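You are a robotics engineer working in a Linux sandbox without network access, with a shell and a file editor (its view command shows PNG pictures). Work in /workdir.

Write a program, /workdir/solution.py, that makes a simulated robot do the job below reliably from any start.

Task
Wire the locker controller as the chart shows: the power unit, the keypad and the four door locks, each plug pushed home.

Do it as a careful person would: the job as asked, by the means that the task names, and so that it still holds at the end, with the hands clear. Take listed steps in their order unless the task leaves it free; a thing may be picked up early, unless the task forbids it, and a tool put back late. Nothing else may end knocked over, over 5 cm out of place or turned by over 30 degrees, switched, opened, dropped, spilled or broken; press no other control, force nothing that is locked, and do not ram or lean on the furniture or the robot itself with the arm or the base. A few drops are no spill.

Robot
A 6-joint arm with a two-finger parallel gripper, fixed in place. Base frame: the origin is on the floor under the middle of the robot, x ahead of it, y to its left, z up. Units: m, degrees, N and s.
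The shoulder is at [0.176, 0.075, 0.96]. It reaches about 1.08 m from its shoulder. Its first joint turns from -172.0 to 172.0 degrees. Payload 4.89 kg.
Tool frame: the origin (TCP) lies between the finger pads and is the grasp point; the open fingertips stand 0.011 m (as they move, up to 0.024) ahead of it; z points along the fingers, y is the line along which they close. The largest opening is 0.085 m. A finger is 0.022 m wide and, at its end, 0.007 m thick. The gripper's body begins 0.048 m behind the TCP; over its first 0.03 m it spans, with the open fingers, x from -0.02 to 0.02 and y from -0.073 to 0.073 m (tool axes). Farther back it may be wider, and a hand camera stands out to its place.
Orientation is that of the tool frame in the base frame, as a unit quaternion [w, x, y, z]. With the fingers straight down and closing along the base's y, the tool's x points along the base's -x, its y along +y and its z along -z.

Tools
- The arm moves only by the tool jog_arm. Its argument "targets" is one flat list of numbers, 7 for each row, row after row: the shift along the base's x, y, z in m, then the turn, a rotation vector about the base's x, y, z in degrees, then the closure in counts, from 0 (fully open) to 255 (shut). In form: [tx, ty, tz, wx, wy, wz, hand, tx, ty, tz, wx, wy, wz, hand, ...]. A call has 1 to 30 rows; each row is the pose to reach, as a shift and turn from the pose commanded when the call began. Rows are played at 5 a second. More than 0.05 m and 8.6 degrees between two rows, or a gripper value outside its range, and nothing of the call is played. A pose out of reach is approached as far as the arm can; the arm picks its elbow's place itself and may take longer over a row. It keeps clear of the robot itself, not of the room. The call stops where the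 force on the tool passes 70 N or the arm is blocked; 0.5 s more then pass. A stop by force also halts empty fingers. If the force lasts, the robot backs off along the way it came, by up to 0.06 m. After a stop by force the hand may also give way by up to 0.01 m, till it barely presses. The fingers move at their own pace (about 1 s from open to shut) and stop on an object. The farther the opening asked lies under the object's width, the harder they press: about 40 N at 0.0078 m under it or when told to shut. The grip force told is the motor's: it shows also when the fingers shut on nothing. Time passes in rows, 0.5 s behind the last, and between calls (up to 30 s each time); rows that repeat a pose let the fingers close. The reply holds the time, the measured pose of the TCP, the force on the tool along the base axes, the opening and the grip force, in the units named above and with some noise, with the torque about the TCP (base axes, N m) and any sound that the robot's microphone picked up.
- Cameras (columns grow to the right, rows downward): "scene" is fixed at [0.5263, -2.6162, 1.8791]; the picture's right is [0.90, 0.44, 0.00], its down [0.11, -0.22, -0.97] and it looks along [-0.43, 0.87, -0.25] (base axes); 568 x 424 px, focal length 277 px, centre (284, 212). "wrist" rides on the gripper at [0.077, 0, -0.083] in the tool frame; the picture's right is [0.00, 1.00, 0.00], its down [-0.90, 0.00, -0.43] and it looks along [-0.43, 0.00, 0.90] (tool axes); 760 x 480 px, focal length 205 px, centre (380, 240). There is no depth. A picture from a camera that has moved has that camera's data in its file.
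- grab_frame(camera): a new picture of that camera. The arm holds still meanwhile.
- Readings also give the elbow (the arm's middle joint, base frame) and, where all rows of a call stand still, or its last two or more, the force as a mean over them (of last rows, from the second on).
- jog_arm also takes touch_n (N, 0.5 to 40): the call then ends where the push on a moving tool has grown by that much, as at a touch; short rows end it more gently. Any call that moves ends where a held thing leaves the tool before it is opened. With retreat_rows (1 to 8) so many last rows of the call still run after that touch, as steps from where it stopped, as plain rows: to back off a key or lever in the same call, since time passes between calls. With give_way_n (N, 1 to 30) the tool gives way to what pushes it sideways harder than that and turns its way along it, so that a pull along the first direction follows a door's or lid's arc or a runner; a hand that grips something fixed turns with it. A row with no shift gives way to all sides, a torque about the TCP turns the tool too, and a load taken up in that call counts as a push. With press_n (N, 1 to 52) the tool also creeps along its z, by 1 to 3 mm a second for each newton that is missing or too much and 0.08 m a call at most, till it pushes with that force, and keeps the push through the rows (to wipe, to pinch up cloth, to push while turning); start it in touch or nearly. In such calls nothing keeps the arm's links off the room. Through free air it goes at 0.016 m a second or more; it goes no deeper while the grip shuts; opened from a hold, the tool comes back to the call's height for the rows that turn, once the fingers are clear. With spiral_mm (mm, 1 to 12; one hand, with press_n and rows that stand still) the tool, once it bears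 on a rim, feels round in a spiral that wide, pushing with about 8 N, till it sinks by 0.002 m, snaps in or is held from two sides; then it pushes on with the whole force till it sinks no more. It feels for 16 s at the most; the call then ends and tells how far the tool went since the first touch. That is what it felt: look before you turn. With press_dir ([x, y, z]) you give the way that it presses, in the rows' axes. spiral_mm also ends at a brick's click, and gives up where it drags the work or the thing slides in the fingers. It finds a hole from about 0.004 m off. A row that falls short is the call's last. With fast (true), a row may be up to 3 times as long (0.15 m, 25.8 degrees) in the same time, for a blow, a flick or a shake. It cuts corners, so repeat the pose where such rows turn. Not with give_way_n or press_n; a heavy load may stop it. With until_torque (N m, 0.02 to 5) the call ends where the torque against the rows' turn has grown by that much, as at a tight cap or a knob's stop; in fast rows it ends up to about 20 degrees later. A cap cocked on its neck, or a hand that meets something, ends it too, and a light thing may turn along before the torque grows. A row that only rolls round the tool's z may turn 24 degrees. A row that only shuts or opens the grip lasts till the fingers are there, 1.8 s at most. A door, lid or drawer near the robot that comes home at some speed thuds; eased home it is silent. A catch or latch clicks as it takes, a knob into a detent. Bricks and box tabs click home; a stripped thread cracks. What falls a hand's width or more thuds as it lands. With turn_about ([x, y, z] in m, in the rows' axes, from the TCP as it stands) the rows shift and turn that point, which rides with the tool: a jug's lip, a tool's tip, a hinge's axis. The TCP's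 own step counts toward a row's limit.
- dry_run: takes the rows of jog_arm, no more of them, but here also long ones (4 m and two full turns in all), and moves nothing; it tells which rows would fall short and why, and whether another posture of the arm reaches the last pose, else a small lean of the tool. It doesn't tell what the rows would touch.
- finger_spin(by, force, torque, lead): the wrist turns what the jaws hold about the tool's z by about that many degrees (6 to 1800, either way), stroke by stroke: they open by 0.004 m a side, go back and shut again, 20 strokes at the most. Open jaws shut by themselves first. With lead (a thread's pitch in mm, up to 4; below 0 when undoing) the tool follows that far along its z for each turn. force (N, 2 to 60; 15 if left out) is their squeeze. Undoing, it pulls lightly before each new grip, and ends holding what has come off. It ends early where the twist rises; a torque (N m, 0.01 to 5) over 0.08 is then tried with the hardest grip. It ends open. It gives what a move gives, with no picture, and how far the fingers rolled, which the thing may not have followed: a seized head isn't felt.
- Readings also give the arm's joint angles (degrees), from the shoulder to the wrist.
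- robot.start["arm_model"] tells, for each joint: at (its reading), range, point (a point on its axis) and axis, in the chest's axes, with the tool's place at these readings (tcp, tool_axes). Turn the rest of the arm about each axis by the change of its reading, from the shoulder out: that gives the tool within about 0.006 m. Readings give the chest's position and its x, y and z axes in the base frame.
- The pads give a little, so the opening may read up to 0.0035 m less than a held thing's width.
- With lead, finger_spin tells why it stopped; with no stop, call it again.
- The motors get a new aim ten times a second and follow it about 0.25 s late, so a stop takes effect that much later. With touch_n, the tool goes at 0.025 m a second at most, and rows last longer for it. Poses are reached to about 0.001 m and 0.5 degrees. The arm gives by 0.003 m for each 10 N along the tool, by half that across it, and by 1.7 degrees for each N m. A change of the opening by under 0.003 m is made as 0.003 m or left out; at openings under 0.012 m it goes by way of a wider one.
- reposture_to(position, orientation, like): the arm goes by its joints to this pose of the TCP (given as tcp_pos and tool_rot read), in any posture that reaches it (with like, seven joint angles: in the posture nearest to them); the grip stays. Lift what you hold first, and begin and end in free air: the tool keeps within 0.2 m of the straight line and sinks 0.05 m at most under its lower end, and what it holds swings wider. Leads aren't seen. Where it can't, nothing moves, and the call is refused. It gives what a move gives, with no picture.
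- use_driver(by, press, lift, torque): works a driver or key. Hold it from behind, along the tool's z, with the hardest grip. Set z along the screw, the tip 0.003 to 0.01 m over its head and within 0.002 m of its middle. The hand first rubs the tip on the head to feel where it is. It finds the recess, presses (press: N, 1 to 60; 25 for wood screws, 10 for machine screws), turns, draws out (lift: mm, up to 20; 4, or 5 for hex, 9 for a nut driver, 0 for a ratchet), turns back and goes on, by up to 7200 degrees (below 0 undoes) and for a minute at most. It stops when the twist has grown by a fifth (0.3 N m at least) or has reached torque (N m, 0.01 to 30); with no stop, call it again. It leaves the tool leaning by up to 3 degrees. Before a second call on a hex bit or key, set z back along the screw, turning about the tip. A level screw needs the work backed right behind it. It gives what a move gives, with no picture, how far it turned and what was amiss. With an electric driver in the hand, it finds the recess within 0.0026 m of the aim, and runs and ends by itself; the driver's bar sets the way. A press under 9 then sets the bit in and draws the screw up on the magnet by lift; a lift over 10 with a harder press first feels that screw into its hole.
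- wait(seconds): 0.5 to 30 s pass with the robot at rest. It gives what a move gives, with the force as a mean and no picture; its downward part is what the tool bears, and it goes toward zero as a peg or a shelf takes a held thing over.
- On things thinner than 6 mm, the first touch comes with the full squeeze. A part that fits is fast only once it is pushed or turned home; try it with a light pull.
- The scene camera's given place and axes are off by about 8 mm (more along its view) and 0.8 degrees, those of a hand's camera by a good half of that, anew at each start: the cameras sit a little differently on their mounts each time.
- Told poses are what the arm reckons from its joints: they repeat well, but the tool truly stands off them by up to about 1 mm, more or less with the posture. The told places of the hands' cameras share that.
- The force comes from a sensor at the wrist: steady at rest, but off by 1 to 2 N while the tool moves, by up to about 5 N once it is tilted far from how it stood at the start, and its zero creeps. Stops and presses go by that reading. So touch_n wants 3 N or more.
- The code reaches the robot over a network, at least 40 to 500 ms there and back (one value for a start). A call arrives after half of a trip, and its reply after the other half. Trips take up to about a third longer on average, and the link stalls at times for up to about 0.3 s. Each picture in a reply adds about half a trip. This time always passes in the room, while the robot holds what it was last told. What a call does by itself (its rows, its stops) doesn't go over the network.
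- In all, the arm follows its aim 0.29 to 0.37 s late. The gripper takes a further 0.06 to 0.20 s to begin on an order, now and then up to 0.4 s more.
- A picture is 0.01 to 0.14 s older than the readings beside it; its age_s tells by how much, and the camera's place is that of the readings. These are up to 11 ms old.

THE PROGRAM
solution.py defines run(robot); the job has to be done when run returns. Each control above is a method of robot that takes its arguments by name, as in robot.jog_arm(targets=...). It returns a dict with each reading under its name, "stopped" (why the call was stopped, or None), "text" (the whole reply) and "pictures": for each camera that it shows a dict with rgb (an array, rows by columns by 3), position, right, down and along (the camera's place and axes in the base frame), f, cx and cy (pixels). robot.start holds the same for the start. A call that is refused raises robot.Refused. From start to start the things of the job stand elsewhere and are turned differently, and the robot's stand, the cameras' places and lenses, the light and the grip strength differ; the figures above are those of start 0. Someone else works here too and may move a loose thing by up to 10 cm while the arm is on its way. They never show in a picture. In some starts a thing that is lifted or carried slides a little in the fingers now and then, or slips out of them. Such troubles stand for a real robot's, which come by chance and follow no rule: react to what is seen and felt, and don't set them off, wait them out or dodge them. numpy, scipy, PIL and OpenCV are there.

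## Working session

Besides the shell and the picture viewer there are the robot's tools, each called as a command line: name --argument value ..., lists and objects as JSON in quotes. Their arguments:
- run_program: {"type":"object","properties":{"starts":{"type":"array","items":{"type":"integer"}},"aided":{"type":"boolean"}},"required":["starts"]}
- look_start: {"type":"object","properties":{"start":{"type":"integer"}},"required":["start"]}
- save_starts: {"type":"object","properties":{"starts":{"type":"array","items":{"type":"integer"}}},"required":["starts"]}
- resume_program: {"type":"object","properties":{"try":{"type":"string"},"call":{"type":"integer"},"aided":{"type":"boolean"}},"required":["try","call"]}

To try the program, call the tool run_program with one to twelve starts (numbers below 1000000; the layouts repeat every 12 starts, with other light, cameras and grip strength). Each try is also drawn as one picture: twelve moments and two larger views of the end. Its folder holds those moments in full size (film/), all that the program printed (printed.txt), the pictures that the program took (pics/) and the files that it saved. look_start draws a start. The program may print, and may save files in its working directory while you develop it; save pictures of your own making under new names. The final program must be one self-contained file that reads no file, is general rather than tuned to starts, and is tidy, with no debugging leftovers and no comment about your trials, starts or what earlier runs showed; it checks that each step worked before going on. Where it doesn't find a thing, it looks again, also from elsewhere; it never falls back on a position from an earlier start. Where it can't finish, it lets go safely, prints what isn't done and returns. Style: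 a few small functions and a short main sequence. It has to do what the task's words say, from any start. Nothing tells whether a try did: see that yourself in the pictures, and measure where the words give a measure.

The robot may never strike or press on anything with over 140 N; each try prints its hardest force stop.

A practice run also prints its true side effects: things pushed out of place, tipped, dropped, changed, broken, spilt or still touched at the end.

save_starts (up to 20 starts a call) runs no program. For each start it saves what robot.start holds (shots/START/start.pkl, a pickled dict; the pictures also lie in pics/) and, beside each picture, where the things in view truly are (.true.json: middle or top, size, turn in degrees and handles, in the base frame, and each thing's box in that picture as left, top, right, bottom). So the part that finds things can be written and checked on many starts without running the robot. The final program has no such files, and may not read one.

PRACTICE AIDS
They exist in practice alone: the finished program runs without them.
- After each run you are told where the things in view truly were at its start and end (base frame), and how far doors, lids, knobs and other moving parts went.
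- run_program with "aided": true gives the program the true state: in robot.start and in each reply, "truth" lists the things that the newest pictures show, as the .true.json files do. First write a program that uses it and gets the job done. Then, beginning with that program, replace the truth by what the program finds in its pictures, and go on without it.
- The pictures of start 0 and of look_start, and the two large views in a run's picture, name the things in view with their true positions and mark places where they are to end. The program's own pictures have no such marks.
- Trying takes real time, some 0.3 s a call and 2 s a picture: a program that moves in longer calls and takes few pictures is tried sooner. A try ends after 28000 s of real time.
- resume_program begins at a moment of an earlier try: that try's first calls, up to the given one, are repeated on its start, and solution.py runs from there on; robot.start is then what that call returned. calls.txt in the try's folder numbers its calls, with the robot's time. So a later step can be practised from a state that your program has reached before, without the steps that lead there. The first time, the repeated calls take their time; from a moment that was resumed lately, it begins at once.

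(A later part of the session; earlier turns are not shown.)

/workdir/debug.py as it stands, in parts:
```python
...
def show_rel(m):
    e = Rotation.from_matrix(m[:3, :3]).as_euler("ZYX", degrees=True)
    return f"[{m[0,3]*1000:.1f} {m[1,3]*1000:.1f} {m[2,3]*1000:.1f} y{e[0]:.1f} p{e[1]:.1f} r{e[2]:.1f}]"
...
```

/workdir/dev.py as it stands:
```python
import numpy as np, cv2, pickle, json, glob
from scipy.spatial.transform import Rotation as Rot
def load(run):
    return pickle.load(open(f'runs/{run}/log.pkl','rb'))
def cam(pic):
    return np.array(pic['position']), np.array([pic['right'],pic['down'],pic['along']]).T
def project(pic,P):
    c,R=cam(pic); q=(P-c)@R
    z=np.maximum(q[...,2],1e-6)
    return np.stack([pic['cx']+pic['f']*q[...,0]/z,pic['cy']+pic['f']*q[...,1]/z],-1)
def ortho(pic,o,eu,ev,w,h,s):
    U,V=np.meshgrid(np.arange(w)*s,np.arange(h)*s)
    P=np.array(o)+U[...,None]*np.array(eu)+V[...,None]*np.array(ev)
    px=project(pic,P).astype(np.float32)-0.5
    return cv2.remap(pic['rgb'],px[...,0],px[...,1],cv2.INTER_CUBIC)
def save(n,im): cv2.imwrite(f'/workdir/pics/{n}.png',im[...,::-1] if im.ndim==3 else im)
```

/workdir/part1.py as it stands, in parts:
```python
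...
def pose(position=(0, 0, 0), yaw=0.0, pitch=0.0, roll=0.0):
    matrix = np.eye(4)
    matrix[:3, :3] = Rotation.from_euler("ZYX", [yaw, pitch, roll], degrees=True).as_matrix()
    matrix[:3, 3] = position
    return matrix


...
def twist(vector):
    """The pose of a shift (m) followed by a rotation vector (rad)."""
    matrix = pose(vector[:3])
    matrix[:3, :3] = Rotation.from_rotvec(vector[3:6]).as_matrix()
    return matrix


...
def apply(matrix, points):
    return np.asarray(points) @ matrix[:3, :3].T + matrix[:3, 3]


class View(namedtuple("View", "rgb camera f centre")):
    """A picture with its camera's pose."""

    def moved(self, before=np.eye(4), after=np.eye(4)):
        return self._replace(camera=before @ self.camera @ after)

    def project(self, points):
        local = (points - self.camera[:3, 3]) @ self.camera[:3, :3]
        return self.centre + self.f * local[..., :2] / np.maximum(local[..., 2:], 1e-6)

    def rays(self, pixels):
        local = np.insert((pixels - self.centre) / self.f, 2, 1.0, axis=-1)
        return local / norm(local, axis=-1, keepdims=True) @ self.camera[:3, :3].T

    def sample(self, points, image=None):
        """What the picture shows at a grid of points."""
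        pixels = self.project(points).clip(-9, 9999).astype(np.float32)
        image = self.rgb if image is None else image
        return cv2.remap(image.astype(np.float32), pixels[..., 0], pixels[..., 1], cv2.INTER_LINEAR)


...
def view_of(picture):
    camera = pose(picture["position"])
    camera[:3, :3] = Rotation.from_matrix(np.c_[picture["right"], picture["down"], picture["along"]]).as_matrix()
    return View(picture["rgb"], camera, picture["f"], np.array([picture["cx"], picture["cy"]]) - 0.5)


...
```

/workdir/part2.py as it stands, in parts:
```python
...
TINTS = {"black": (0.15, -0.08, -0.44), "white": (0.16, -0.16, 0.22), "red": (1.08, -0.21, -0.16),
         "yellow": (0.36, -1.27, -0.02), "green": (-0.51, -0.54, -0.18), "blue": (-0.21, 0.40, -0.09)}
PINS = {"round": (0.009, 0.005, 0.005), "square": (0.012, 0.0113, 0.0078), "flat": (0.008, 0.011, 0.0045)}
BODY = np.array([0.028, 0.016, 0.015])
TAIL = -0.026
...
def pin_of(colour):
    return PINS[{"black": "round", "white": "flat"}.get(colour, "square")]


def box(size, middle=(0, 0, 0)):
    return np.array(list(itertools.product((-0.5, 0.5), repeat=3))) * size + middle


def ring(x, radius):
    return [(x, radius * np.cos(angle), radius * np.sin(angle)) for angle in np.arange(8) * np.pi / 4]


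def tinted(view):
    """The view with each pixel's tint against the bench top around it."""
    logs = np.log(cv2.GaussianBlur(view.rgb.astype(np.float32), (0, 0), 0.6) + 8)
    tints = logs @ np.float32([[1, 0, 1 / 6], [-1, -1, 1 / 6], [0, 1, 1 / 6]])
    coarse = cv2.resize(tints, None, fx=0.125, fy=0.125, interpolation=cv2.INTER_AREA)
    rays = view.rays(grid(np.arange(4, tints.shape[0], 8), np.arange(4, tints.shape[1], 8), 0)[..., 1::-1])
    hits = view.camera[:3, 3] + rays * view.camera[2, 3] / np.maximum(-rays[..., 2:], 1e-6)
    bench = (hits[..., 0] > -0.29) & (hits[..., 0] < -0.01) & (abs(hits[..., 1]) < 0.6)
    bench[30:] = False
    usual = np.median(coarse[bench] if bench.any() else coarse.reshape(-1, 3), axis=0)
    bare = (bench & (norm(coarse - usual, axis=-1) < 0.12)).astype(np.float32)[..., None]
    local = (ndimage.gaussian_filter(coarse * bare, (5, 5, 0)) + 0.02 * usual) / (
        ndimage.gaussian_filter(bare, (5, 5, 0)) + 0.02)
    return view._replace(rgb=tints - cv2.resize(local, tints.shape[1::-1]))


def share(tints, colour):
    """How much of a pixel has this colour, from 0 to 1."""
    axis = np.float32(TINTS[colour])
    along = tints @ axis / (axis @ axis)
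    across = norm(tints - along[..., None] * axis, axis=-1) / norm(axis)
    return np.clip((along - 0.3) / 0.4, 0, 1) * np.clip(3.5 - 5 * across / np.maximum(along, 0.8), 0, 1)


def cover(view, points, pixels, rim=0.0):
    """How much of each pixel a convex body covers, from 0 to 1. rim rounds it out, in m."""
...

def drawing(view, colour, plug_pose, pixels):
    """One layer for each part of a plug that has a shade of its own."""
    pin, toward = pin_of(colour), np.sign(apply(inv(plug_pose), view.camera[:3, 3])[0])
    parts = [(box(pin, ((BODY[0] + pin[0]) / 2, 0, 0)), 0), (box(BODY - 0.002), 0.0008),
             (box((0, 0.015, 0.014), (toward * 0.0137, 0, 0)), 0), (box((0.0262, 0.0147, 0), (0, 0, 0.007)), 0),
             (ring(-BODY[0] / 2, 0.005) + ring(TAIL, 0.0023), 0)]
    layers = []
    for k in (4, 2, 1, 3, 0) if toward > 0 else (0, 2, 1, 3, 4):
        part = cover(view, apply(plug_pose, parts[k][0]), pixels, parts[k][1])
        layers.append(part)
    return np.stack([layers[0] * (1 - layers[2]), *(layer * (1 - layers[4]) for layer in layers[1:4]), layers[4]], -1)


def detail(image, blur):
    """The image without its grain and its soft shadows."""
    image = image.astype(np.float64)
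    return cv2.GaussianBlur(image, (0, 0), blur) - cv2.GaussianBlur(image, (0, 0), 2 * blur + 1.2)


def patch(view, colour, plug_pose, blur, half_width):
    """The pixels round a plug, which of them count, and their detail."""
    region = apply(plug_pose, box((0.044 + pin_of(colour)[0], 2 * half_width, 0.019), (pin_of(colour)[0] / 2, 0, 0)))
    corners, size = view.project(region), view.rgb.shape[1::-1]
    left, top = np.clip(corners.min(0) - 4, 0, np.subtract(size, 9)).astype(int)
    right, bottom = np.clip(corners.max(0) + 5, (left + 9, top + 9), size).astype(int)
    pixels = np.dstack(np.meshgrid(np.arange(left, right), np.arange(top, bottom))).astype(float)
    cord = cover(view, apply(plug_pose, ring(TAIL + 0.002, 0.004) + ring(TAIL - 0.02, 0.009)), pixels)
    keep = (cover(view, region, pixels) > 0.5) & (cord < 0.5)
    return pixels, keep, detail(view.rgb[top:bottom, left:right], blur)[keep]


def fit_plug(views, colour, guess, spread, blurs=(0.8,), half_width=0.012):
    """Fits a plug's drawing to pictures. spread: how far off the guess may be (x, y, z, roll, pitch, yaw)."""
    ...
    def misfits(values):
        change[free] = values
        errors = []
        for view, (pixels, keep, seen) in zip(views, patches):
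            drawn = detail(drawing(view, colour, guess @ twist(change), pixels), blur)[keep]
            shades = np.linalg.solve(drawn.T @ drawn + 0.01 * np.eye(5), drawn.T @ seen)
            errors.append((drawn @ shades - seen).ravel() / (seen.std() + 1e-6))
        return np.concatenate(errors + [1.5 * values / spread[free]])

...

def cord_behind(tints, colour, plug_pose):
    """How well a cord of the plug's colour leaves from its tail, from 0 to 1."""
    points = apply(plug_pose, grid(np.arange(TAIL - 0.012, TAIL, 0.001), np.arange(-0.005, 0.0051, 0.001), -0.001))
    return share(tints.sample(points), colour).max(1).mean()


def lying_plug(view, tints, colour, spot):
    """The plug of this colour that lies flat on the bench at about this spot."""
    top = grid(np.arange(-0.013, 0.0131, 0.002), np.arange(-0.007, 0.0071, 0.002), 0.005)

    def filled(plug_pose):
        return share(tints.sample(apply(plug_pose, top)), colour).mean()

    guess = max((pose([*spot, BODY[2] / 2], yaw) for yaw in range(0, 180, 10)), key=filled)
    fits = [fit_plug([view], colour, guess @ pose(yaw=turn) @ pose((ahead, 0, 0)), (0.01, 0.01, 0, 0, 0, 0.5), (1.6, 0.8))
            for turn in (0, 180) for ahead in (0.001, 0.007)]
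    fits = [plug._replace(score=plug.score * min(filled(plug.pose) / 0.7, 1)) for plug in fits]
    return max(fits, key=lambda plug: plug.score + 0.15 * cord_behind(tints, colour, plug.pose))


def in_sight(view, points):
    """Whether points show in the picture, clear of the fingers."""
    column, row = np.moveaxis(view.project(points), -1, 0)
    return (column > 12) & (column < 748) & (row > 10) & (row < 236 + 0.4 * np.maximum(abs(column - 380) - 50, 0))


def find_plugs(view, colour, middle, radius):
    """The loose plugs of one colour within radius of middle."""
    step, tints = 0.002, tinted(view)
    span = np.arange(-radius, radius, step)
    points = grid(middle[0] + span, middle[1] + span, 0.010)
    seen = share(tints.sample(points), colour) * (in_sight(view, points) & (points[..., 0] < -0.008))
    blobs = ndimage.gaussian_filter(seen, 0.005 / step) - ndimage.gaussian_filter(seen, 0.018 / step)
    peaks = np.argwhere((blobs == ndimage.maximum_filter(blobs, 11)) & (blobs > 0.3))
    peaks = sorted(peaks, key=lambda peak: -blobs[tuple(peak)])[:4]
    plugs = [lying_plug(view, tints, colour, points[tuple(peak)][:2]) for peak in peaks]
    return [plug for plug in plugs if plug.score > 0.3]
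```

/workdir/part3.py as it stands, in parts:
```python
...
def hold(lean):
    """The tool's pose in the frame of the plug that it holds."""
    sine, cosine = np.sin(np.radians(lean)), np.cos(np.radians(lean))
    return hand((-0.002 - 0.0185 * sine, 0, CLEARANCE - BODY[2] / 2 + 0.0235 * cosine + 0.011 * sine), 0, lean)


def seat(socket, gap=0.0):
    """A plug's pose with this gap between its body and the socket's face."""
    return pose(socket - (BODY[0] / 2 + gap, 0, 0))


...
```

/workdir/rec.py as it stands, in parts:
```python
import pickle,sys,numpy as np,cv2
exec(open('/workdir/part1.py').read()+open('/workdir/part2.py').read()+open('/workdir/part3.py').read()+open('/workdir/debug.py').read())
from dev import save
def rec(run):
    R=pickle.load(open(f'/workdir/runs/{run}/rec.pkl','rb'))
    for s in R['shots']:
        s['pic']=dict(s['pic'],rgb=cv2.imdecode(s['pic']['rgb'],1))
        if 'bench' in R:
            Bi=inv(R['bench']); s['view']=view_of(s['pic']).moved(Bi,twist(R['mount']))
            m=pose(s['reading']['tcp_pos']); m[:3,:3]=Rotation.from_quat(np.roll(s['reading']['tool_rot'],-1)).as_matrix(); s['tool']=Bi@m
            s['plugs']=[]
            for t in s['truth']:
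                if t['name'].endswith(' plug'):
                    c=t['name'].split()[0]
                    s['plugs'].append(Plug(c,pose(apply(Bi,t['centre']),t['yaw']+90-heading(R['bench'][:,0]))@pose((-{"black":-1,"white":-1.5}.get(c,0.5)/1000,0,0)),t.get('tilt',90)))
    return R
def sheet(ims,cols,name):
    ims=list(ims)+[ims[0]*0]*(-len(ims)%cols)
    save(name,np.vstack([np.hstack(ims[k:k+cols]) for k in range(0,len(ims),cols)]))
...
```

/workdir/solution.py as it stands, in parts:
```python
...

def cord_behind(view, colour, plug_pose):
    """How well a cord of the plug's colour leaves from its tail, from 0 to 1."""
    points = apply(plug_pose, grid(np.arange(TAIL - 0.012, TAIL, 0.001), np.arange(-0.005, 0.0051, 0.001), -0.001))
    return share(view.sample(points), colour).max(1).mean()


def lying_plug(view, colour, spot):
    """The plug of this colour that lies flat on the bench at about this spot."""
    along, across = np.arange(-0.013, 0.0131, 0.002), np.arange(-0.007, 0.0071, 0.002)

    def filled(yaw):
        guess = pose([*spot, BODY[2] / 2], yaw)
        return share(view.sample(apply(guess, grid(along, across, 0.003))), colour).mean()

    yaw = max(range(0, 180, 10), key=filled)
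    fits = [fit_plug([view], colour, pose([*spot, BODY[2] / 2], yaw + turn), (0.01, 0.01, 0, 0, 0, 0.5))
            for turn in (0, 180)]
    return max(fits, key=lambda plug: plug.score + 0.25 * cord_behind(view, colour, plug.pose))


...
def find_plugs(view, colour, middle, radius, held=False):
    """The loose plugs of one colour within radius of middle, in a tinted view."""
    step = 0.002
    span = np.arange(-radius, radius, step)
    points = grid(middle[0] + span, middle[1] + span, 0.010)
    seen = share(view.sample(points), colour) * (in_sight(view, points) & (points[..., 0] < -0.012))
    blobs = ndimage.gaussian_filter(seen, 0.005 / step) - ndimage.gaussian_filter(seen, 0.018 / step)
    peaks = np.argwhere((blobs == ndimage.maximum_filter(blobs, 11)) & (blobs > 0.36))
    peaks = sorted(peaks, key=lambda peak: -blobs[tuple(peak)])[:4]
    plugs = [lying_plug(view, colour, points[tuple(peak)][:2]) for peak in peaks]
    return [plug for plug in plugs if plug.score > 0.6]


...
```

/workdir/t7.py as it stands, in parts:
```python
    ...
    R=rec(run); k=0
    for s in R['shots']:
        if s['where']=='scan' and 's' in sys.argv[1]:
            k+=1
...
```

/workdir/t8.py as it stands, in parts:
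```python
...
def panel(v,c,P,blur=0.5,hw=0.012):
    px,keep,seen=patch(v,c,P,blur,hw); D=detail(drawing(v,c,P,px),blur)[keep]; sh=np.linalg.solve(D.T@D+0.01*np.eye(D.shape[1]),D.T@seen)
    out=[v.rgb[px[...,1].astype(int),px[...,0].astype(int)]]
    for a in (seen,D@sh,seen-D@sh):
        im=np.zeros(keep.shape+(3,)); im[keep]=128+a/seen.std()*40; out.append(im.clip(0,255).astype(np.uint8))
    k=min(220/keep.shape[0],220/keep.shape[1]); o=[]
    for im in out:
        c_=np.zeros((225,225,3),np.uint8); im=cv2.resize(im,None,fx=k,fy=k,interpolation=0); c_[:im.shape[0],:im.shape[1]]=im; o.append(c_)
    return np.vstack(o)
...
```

View /workdir/pics/v.png

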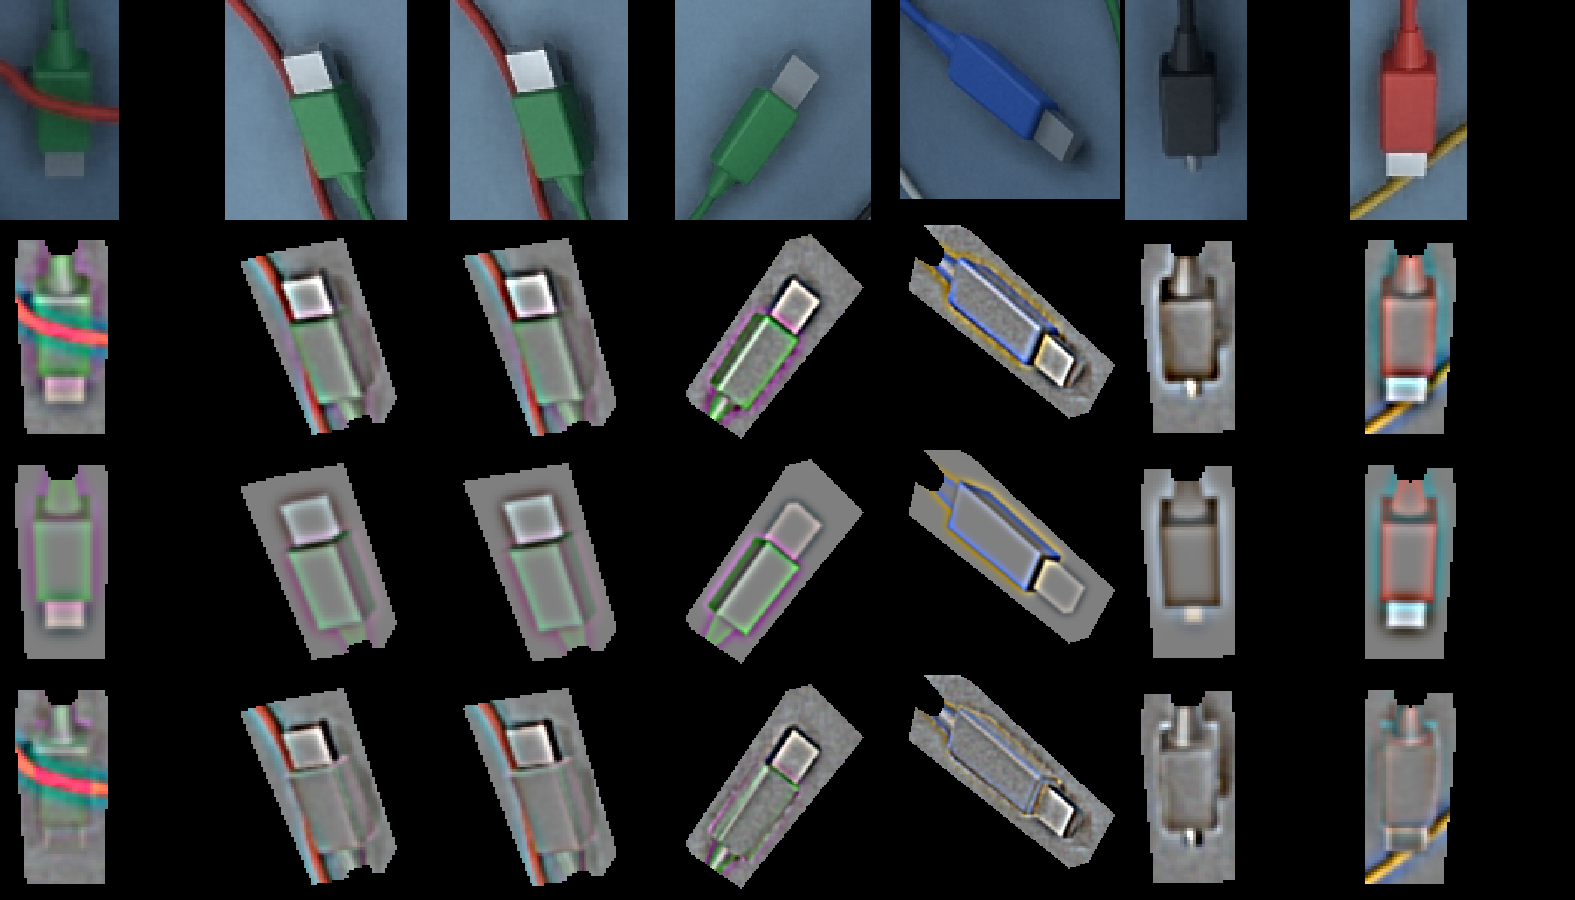

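```bash
cd /workdir && python3 - <<'EOF'
s=open('part1.py').read()
s=s.replace('''class View(namedtuple("View", "rgb camera f centre")):
    """A picture with its camera's pose."""''','''class View(namedtuple("View", "rgb camera f centre shares", defaults=[None])):
    """A picture with its camera's pose and, once tinted, each pixel's share of each lead's colour."""''')
open('part1.py','w').write(s)
s=open('part2.py').read()
s=s.replace('''    """The view with each pixel's tint against the bench top around it."""''','''    """The view with its colour shares, judged against the bench top around each pixel."""''')
s=s.replace('''    return view._replace(rgb=tints - cv2.resize(local, tints.shape[1::-1]))''','''    tints -= cv2.resize(local, tints.shape[1::-1])
    return view._replace(shares={colour: share(tints, colour) for colour in TINTS})''')
a=s.index('def drawing'); b=s.index('def detail')
s=s[:a]+'''def drawing(view, colour, plug_pose, pixels):
    """One layer for each part of a plug that has a shade of its own."""
    def part(points, rim=0.0):
        return cover(view, apply(plug_pose, points), pixels, rim)

    length, width, height = pin_of(colour)
    toward = np.sign(apply(inv(plug_pose), view.camera[:3, 3])[0])
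    pin = [part(box((length, width, height), ((BODY[0] + length) / 2, 0, 0))),
           part(box((length - 0.001, width, 0), ((BODY[0] + length - 0.001) / 2, 0, height / 2)))]
    body = [part(box(BODY - 0.002), 0.0008), part(box((0, 0.015, 0.014), (toward * 0.0137, 0, 0))),
            part(box((0.0262, 0.0147, 0), (0, 0, 0.007)))]
    relief = [part(ring(-BODY[0] / 2, 0.005) + ring(TAIL, 0.0023))]
    near, far = (pin, relief) if toward > 0 else (relief, pin)
    return np.dstack([layer * (1 - body[0]) for layer in far] + [layer * (1 - near[0]) for layer in body] + near)


'''+s[b:]
s=s.replace('0.01 * np.eye(5)','0.01 * np.eye(6)')
s=s.replace('''    keep = (cover(view, region, pixels) > 0.5) & (cord < 0.5)
''','''    others = sum(view.shares[other][top:bottom, left:right] for other in COLOURED if other != colour)
    keep = (cover(view, region, pixels) > 0.5) & (cord < 0.5) & ~ndimage.binary_dilation(others > 0.5, iterations=3)
''')
s=s.replace('PINS = {','COLOURED = ("red", "yellow", "green", "blue")\nPINS = {')
s=s.replace('def cord_behind(tints, colour','def cord_behind(view, colour').replace('share(tints.sample(points), colour).max(1)','view.sample(points, view.shares[colour]).max(1)')
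s=s.replace('def lying_plug(view, tints, colour','def lying_plug(view, colour').replace('share(tints.sample(apply(plug_pose, top)), colour).mean()','view.sample(apply(plug_pose, top), view.shares[colour]).mean()')
s=s.replace('cord_behind(tints,','cord_behind(view,').replace('step, tints = 0.002, tinted(view)','step = 0.002').replace('seen = share(tints.sample(points), colour) *','seen = view.sample(points, view.shares[colour]) *').replace('lying_plug(view, tints,','lying_plug(view,')
s=s.replace('(blobs > 0.3)','(blobs > 0.26)')
open('part2.py','w').write(s)
s=open('rec.py').read().replace("s['view']=view_of(s['pic']).moved(Bi,twist(R['mount']))","s['raw']=view_of(s['pic']).moved(Bi,twist(R['mount']))")
s=s.replace("def rec(run):","class Shot(dict):\n    def __missing__(s,k):\n        s['view']=tinted(s['raw']); return s['view']\ndef rec(run):").replace("    for s in R['shots']:\n        s['pic']","    R['shots']=[Shot(s) for s in R['shots']]\n    for s in R['shots']:\n        s['pic']")
open('rec.py','w').write(s)
EOF
export OMP_NUM_THREADS=1 OPENBLAS_NUM_THREADS=1; (python3 t7.py p 010_start1 010_start4 010_start10 > o1.txt &  python3 t7.py s 010_start1 010_start4 010_start10 > o2.txt; wait); cat o1.txt o2.txt | grep -v "blue.*\[\]" | cut -c1-120
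```

```text
bad 010_start1 63 black(-58,77,-73d s0.53) [0.8 -0.8 -1.1 y0.4 p0.0 r0.0] [377. 230.]
bad 010_start1 187 green(-85,-39,66d s0.47) [2.1 0.5 -1.1 y0.3 p0.0 r0.0] [377. 236.]
bad 010_start1 206 green(-94,-12,48d s0.54) [2.9 1.3 -1.1 y-0.0 p0.0 r0.0] [377. 232.]
bad 010_start10 41 black(-37,455,90d s0.35) [5.1 0.0 -0.4 y-0.5 p0.0 r0.0] [382. 244.]
('pick', 'black') 7 [ 1.39 -0.3  -0.51  0.66] [ 0.8  -0.84 -1.06  0.35] [5.06 1.48 0.42 0.7 ]
('pick', 'blue') 6 [1.64 0.03 0.3  0.71] [ 0.9  -0.85 -0.2   0.65] [2.49 0.91 0.83 0.89]
('pick', 'green') 8 [ 1.68  0.41 -0.08  0.59] [ 1.09 -0.71 -0.53  0.47] [2.86 1.28 0.36 0.94]
('pick', 'red') 6 [1.68 0.37 0.42 0.75] [ 0.06 -0.33  0.05  0.66] [2.39 0.97 0.67 0.8 ]
('pick', 'white') 7 [ 1.31  0.54 -0.42  0.92] [-3.9  -0.87 -0.58  0.89] [1.6  0.74 0.44 0.93]
('pick', 'yellow') 6 [ 1.34 -0.23 -0.01  0.86] [ 0.63 -1.16 -0.79  0.84] [2.3  0.56 0.42 0.9 ]
0.40426672206205483
false 010_start1 36 white(-229,410,-90d s0.39) ['white(-32,-3,78d s90.00)']
false 010_start1 38 white(-166,107,-98d s0.30) ['white(-32,-3,78d s90.00)', 'white(-107,-370,-102d s90.00)']
false 010_start1 80 white(-168,101,-93d s0.39) ['white(-32,-3,78d s90.00)', 'white(-107,-370,-102d s90.00)']
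false 010_start1 82 black(-315,-143,44d s0.31) []
false 010_start1 82 white(-337,-173,-179d s0.46) ['white(-32,-3,78d s90.00)', 'white(-107,-370,-102d s90.00)']
false 010_start1 163 red(-9,-75,-6d s0.42) []
bad 010_start1 163 red(-4,193,1d s0.42) [-8.3 -7.2 23.9 y-1.0 p0.0 r0.0] [442. 250.]
false 010_start1 165 red(-7,-46,3d s0.39) []
false 010_start4 38 white(-203,-136,88d s0.30) ['white(-49,-62,91d s90.00)', 'white(-38,-437,-89d s90.00)']
false 010_start4 62 white(-186,353,-72d s0.34) ['white(-49,-62,91d s90.00)']
false 010_start4 157 red(-8,-74,-5d s0.40) []
bad 010_start4 157 red(-13,193,2d s0.32) [-2.2 -8.7 24.5 y-1.0 p0.0 r0.0] [444. 246.]
false 010_start4 159 red(-8,-45,2d s0.35) []
false 010_start10 38 black(-301,158,-91d s0.41) ['black(-37,460,89d s90.00)', 'black(-45,86,-91d s90.00)']
false 010_start10 38 black(-301,196,-90d s0.36) ['black(-37,460,89d s90.00)', 'black(-45,86,-91d s90.00)']
false 010_start10 38 white(-179,-114,94d s0.33) ['white(-83,-14,85d s90.00)', 'white(-113,-386,-95d s90.00)']
false 010_start10 38 white(-301,102,90d s0.33) ['white(-83,-14,85d s90.00)', 'white(-113,-386,-95d s90.00)']
false 010_start10 83 white(-301,201,91d s0.35) ['white(-83,-14,85d s90.00)']
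false 010_start10 83 white(-301,316,93d s0.33) ['white(-83,-14,85d s90.00)']
false 010_start10 83 white(-301,133,91d s0.31) ['white(-83,-14,85d s90.00)']
false 010_start10 85 black(-301,158,-91d s0.41) ['black(-21,335,26d s90.00)']
false 010_start10 85 black(-301,195,-90d s0.34) ['black(-21,335,26d s90.00)']
false 010_start10 85 white(-179,-113,94d s0.31) ['white(-83,-14,85d s90.00)', 'white(-113,-386,-95d s90.00)']
false 010_start10 85 white(-301,102,-91d s0.51) ['white(-83,-14,85d s90.00)', 'white(-113,-386,-95d s90.00)']
false 010_start10 197 white(-175,-116,-73d s0.31) []
false 010_start10 197 white(-301,-244,91d s0.33) []
false 010_start10 197 white(-300,-339,91d s0.42) []
('scan', 'black') 12 [ 1.26 -0.39  1.17  0.85] [-0.82 -1.23 -2.41  0.64] [2.26 1.04 3.6  0.88]
('scan', 'blue') 7 [1.85 0.41 0.13 0.83] [ 0.2  -1.2  -1.04  0.75] [2.47 0.86 0.9  0.9 ]
('scan', 'green') 15 [ 1.25 -0.12 -0.23  0.78] [-0.27 -1.15 -1.2   0.64] [2.52 1.01 3.92 0.88]
('scan', 'red') 16 [ 0.6  -0.05  0.36  0.84] [-8.32 -8.7  -1.03  0.32] [2.08 1.1  0.8  0.91]
('scan', 'white') 15 [ 0.54  0.01 -0.58  0.93] [-0.01 -0.96 -0.76  0.91] [2.12 0.98 0.07 0.95]
('scan', 'yellow') 17 [ 0.69 -0.35 -0.46  0.89] [-0.14 -1.45 -0.74  0.72] [2.42 0.69 0.91 0.92]
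0.34254900835178514
```

```bash
cd /workdir && sed -i 's/0.01\*np.eye(D.shape\[1\])/0.01*np.eye(D.shape[1])/' t8.py && cat > t11.py <<'EOF'
from t8 import *
ims=[]
for run in ('010_start1','010_start4','010_start10'):
    R=rec(run)
    for s in R['shots']:
        if s['where']=='insert':
            lean=np.degrees(np.arcsin(s['tool'][0,2])); lean=round(lean/2)*2
            G=s['tool']@inv(hold(lean)); t=min(s['plugs'],key=lambda p:norm(p.pose[:3,3]-G[:3,3]))
            p=fit_plug([s['view']],t.colour,G,(0.003,0.0005,0.003,0,0.1,0),(1.6,0.8),0.0072)
            print(run[9:],s['call'],t.colour,lean,'fit',show_rel(inv(G)@p.pose),round(p.score,2),'true',(apply(inv(G),t.pose[:3,3])*1000).round(1),t.score)
            if (run,s['call']) in (('010_start1',53),('010_start1',75),('010_start1',298),('010_start10',163),('010_start10',53),('010_start4',108),('010_start4',214)): ims.append(panel(s['view'],t.colour,p.pose,0.8,0.0072))
    s=R['shots'][-1]
    for n,S in R['sockets'].items():
        for t in s['plugs']:
            if norm(t.pose[:3,3]-seat(S)[:3,3])<0.01 and in_sight(s['view'],t.pose[:3,3]):
                p=fit_plug([s['view']],t.colour,seat(S),(0.004,0.002,0,0,0,0.05),(1.6,0.8))
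                print('   seated',n,t.colour,show_rel(inv(seat(S))@p.pose),round(p.score,2),(apply(inv(seat(S)),t.pose[:3,3])*1000).round(1))
sheet(ims,7,'v')
EOF
python3 t11.py
```

```text
1 53 black 10 fit [6.3 -0.7 -5.7 y0.0 p-4.6 r-0.0] 0.65 true [ 1.4  0.  -1.1] 90
1 75 black 10 fit [1.6 -0.5 0.3 y-0.0 p-5.2 r-0.0] 0.5 true [ 1.3  0.1 -1.2] 90
1 137 red 10 fit [1.6 -0.4 -0.9 y0.0 p-2.4 r-0.0] 0.59 true [ 1.5  0.3 -0.8] 90
1 157 red 10 fit [3.2 -0.5 -3.8 y-0.0 p-4.8 r-0.0] 0.4 true [ 0.1  0.  -0.8] 90
1 176 green 16 fit [4.0 -0.6 -2.1 y-0.0 p-4.1 r0.0] 0.5 true [ 1.5  0.3 -1.4] 90
1 257 yellow 10 fit [5.3 -0.7 -3.5 y-0.0 p-0.0 r0.0] 0.54 true [ 3.   0.3 -0.3] 90
1 277 yellow 10 fit [3.1 -0.7 -2.8 y0.0 p-1.7 r0.0] 0.54 true [ 1.   0.2 -0.8] 90
1 298 blue 42 fit [2.1 -0.2 0.7 y0.0 p-0.8 r0.0] 0.37 true [0.3 0.1 0.1] 90
1 318 blue 10 fit [1.9 -0.7 -0.6 y0.0 p-8.8 r0.0] 0.25 true [ 1.7  0.4 -0.5] 90
   seated power unit black [-0.5 -1.7 0.0 y0.5 p0.0 r0.0] 0.49 [-0.2  0.  -0.6]
   seated lock 1 yellow [-0.9 -1.1 0.0 y0.1 p0.0 r0.0] 0.51 [ 0.6  0.  -0.6]
   seated lock 2 red [-1.7 -1.1 0.0 y-0.1 p0.0 r0.0] 0.27 [ 0.7 -0.6 -0.6]
   seated lock 3 green [-4.2 -0.8 0.0 y-0.1 p0.0 r0.0] 0.25 [ 0.4 -0.1 -0.6]
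4 108 red 10 fit [1.4 0.1 -0.5 y0.0 p-2.7 r0.0] 0.53 true [ 1.6 -0.9  0. ] 90
4 128 red 10 fit [-1.2 0.1 2.4 y-0.0 p0.5 r0.0] 0.26 true [ 1.6 -0.5 -0.7] 90
4 151 green 10 fit [2.2 0.5 -0.8 y-0.0 p-1.7 r0.0] 0.28 true [ 2.4 -0.2 -0.9] 90
4 172 green 10 fit [-0.1 0.0 0.7 y-0.0 p-1.4 r-0.0] 0.38 true [ 0.5 -0.5 -0. ] 90
4 193 yellow 10 fit [-0.7 0.2 2.1 y0.0 p1.2 r0.0] 0.53 true [ 0.9 -0.5  0. ] 90
4 214 yellow 10 fit [4.5 0.3 -2.6 y0.0 p-0.7 r-0.0] 0.56 true [ 2.  -0.2  0.3] 90
4 235 blue 30 fit [5.0 0.6 -2.9 y0.0 p-3.3 r-0.0] 0.66 true [ 1.4 -0.6 -0.6] 90
4 256 blue 10 fit [2.5 0.0 -2.3 y-0.0 p-3.1 r-0.0] 0.34 true [ 1.1 -0.3  0.2] 90
   seated lock 1 yellow [-0.4 -0.6 0.0 y0.1 p0.0 r0.0] 0.49 [ 0.6 -1.7  0. ]
   seated lock 2 red [-1.8 -1.0 0.0 y1.1 p0.0 r0.0] 0.26 [ 0.  -1.7  0. ]
   seated lock 3 green [-3.2 0.9 0.0 y-2.0 p0.0 r0.0] 0.19 [1.3 0.5 0. ]
10 53 black 0 fit [7.5 0.1 -4.8 y0.0 p-3.3 r-0.0] 0.55 true [ 4.8  0.6 -0.3] 90
10 76 black 10 fit [0.6 0.0 1.3 y0.0 p2.6 r-0.0] 0.31 true [ 3.9 -0.1  0.8] 90
10 98 black 46 fit [-1.0 -0.2 4.3 y-0.0 p-11.8 r0.0] 0.36 true [1.5 0.3 0.8] 91
10 120 black 44 fit [-20.5 -0.2 3.0 y-0.0 p1.8 r-0.0] 0.28 true [0.9 0.2 0.1] 90
10 141 white 10 fit [0.2 -0.4 -1.0 y-0.0 p0.8 r0.0] 0.62 true [0.3 0.4 0.4] 90
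10 163 white 34 fit [-16.5 -0.2 3.3 y-0.0 p3.1 r0.0] 0.64 true [-7.5  0.2 -0.9] 90
10 186 white 34 fit [-5.9 0.1 2.6 y-0.0 p-0.2 r-0.0] 0.78 true [-6.1  0.5  3.5] 91
10 217 red 10 fit [2.7 -0.3 -1.7 y0.0 p-2.7 r0.0] 0.48 true [ 2.2  0.3 -0.2] 90
10 238 red 10 fit [3.0 -0.1 -2.6 y0.0 p-3.0 r-0.0] 0.45 true [1.2 0.1 0.3] 90
10 257 green 32 fit [0.9 0.1 -1.1 y-0.0 p-3.2 r-0.0] 0.71 true [ 0.9 -0.2 -0.2] 91
10 322 yellow 10 fit [4.8 -0.1 -3.4 y0.0 p-3.4 r-0.0] 0.55 true [ 2.6 -0.2 -0.7] 90
10 342 yellow 10 fit [-0.7 -0.3 1.2 y-0.0 p1.4 r0.0] 0.45 true [ 2.1 -0.1 -0.4] 90
10 362 blue 10 fit [4.3 -0.1 -2.3 y0.0 p-2.6 r0.0] 0.49 true [2.2 0.3 0.4] 89
10 382 blue 10 fit [6.1 -0.1 -3.7 y-0.0 p-3.5 r0.0] 0.49 true [2.1 0.2 0.8] 90
   seated lock 1 yellow [-0.8 -0.1 0.0 y-0.5 p0.0 r0.0] 0.49 [ 1.3 -0.8  0.1]
   seated lock 2 red [-1.5 -0.1 0.0 y0.4 p0.0 r0.0] 0.24 [ 1.4 -0.2  0.1]
```

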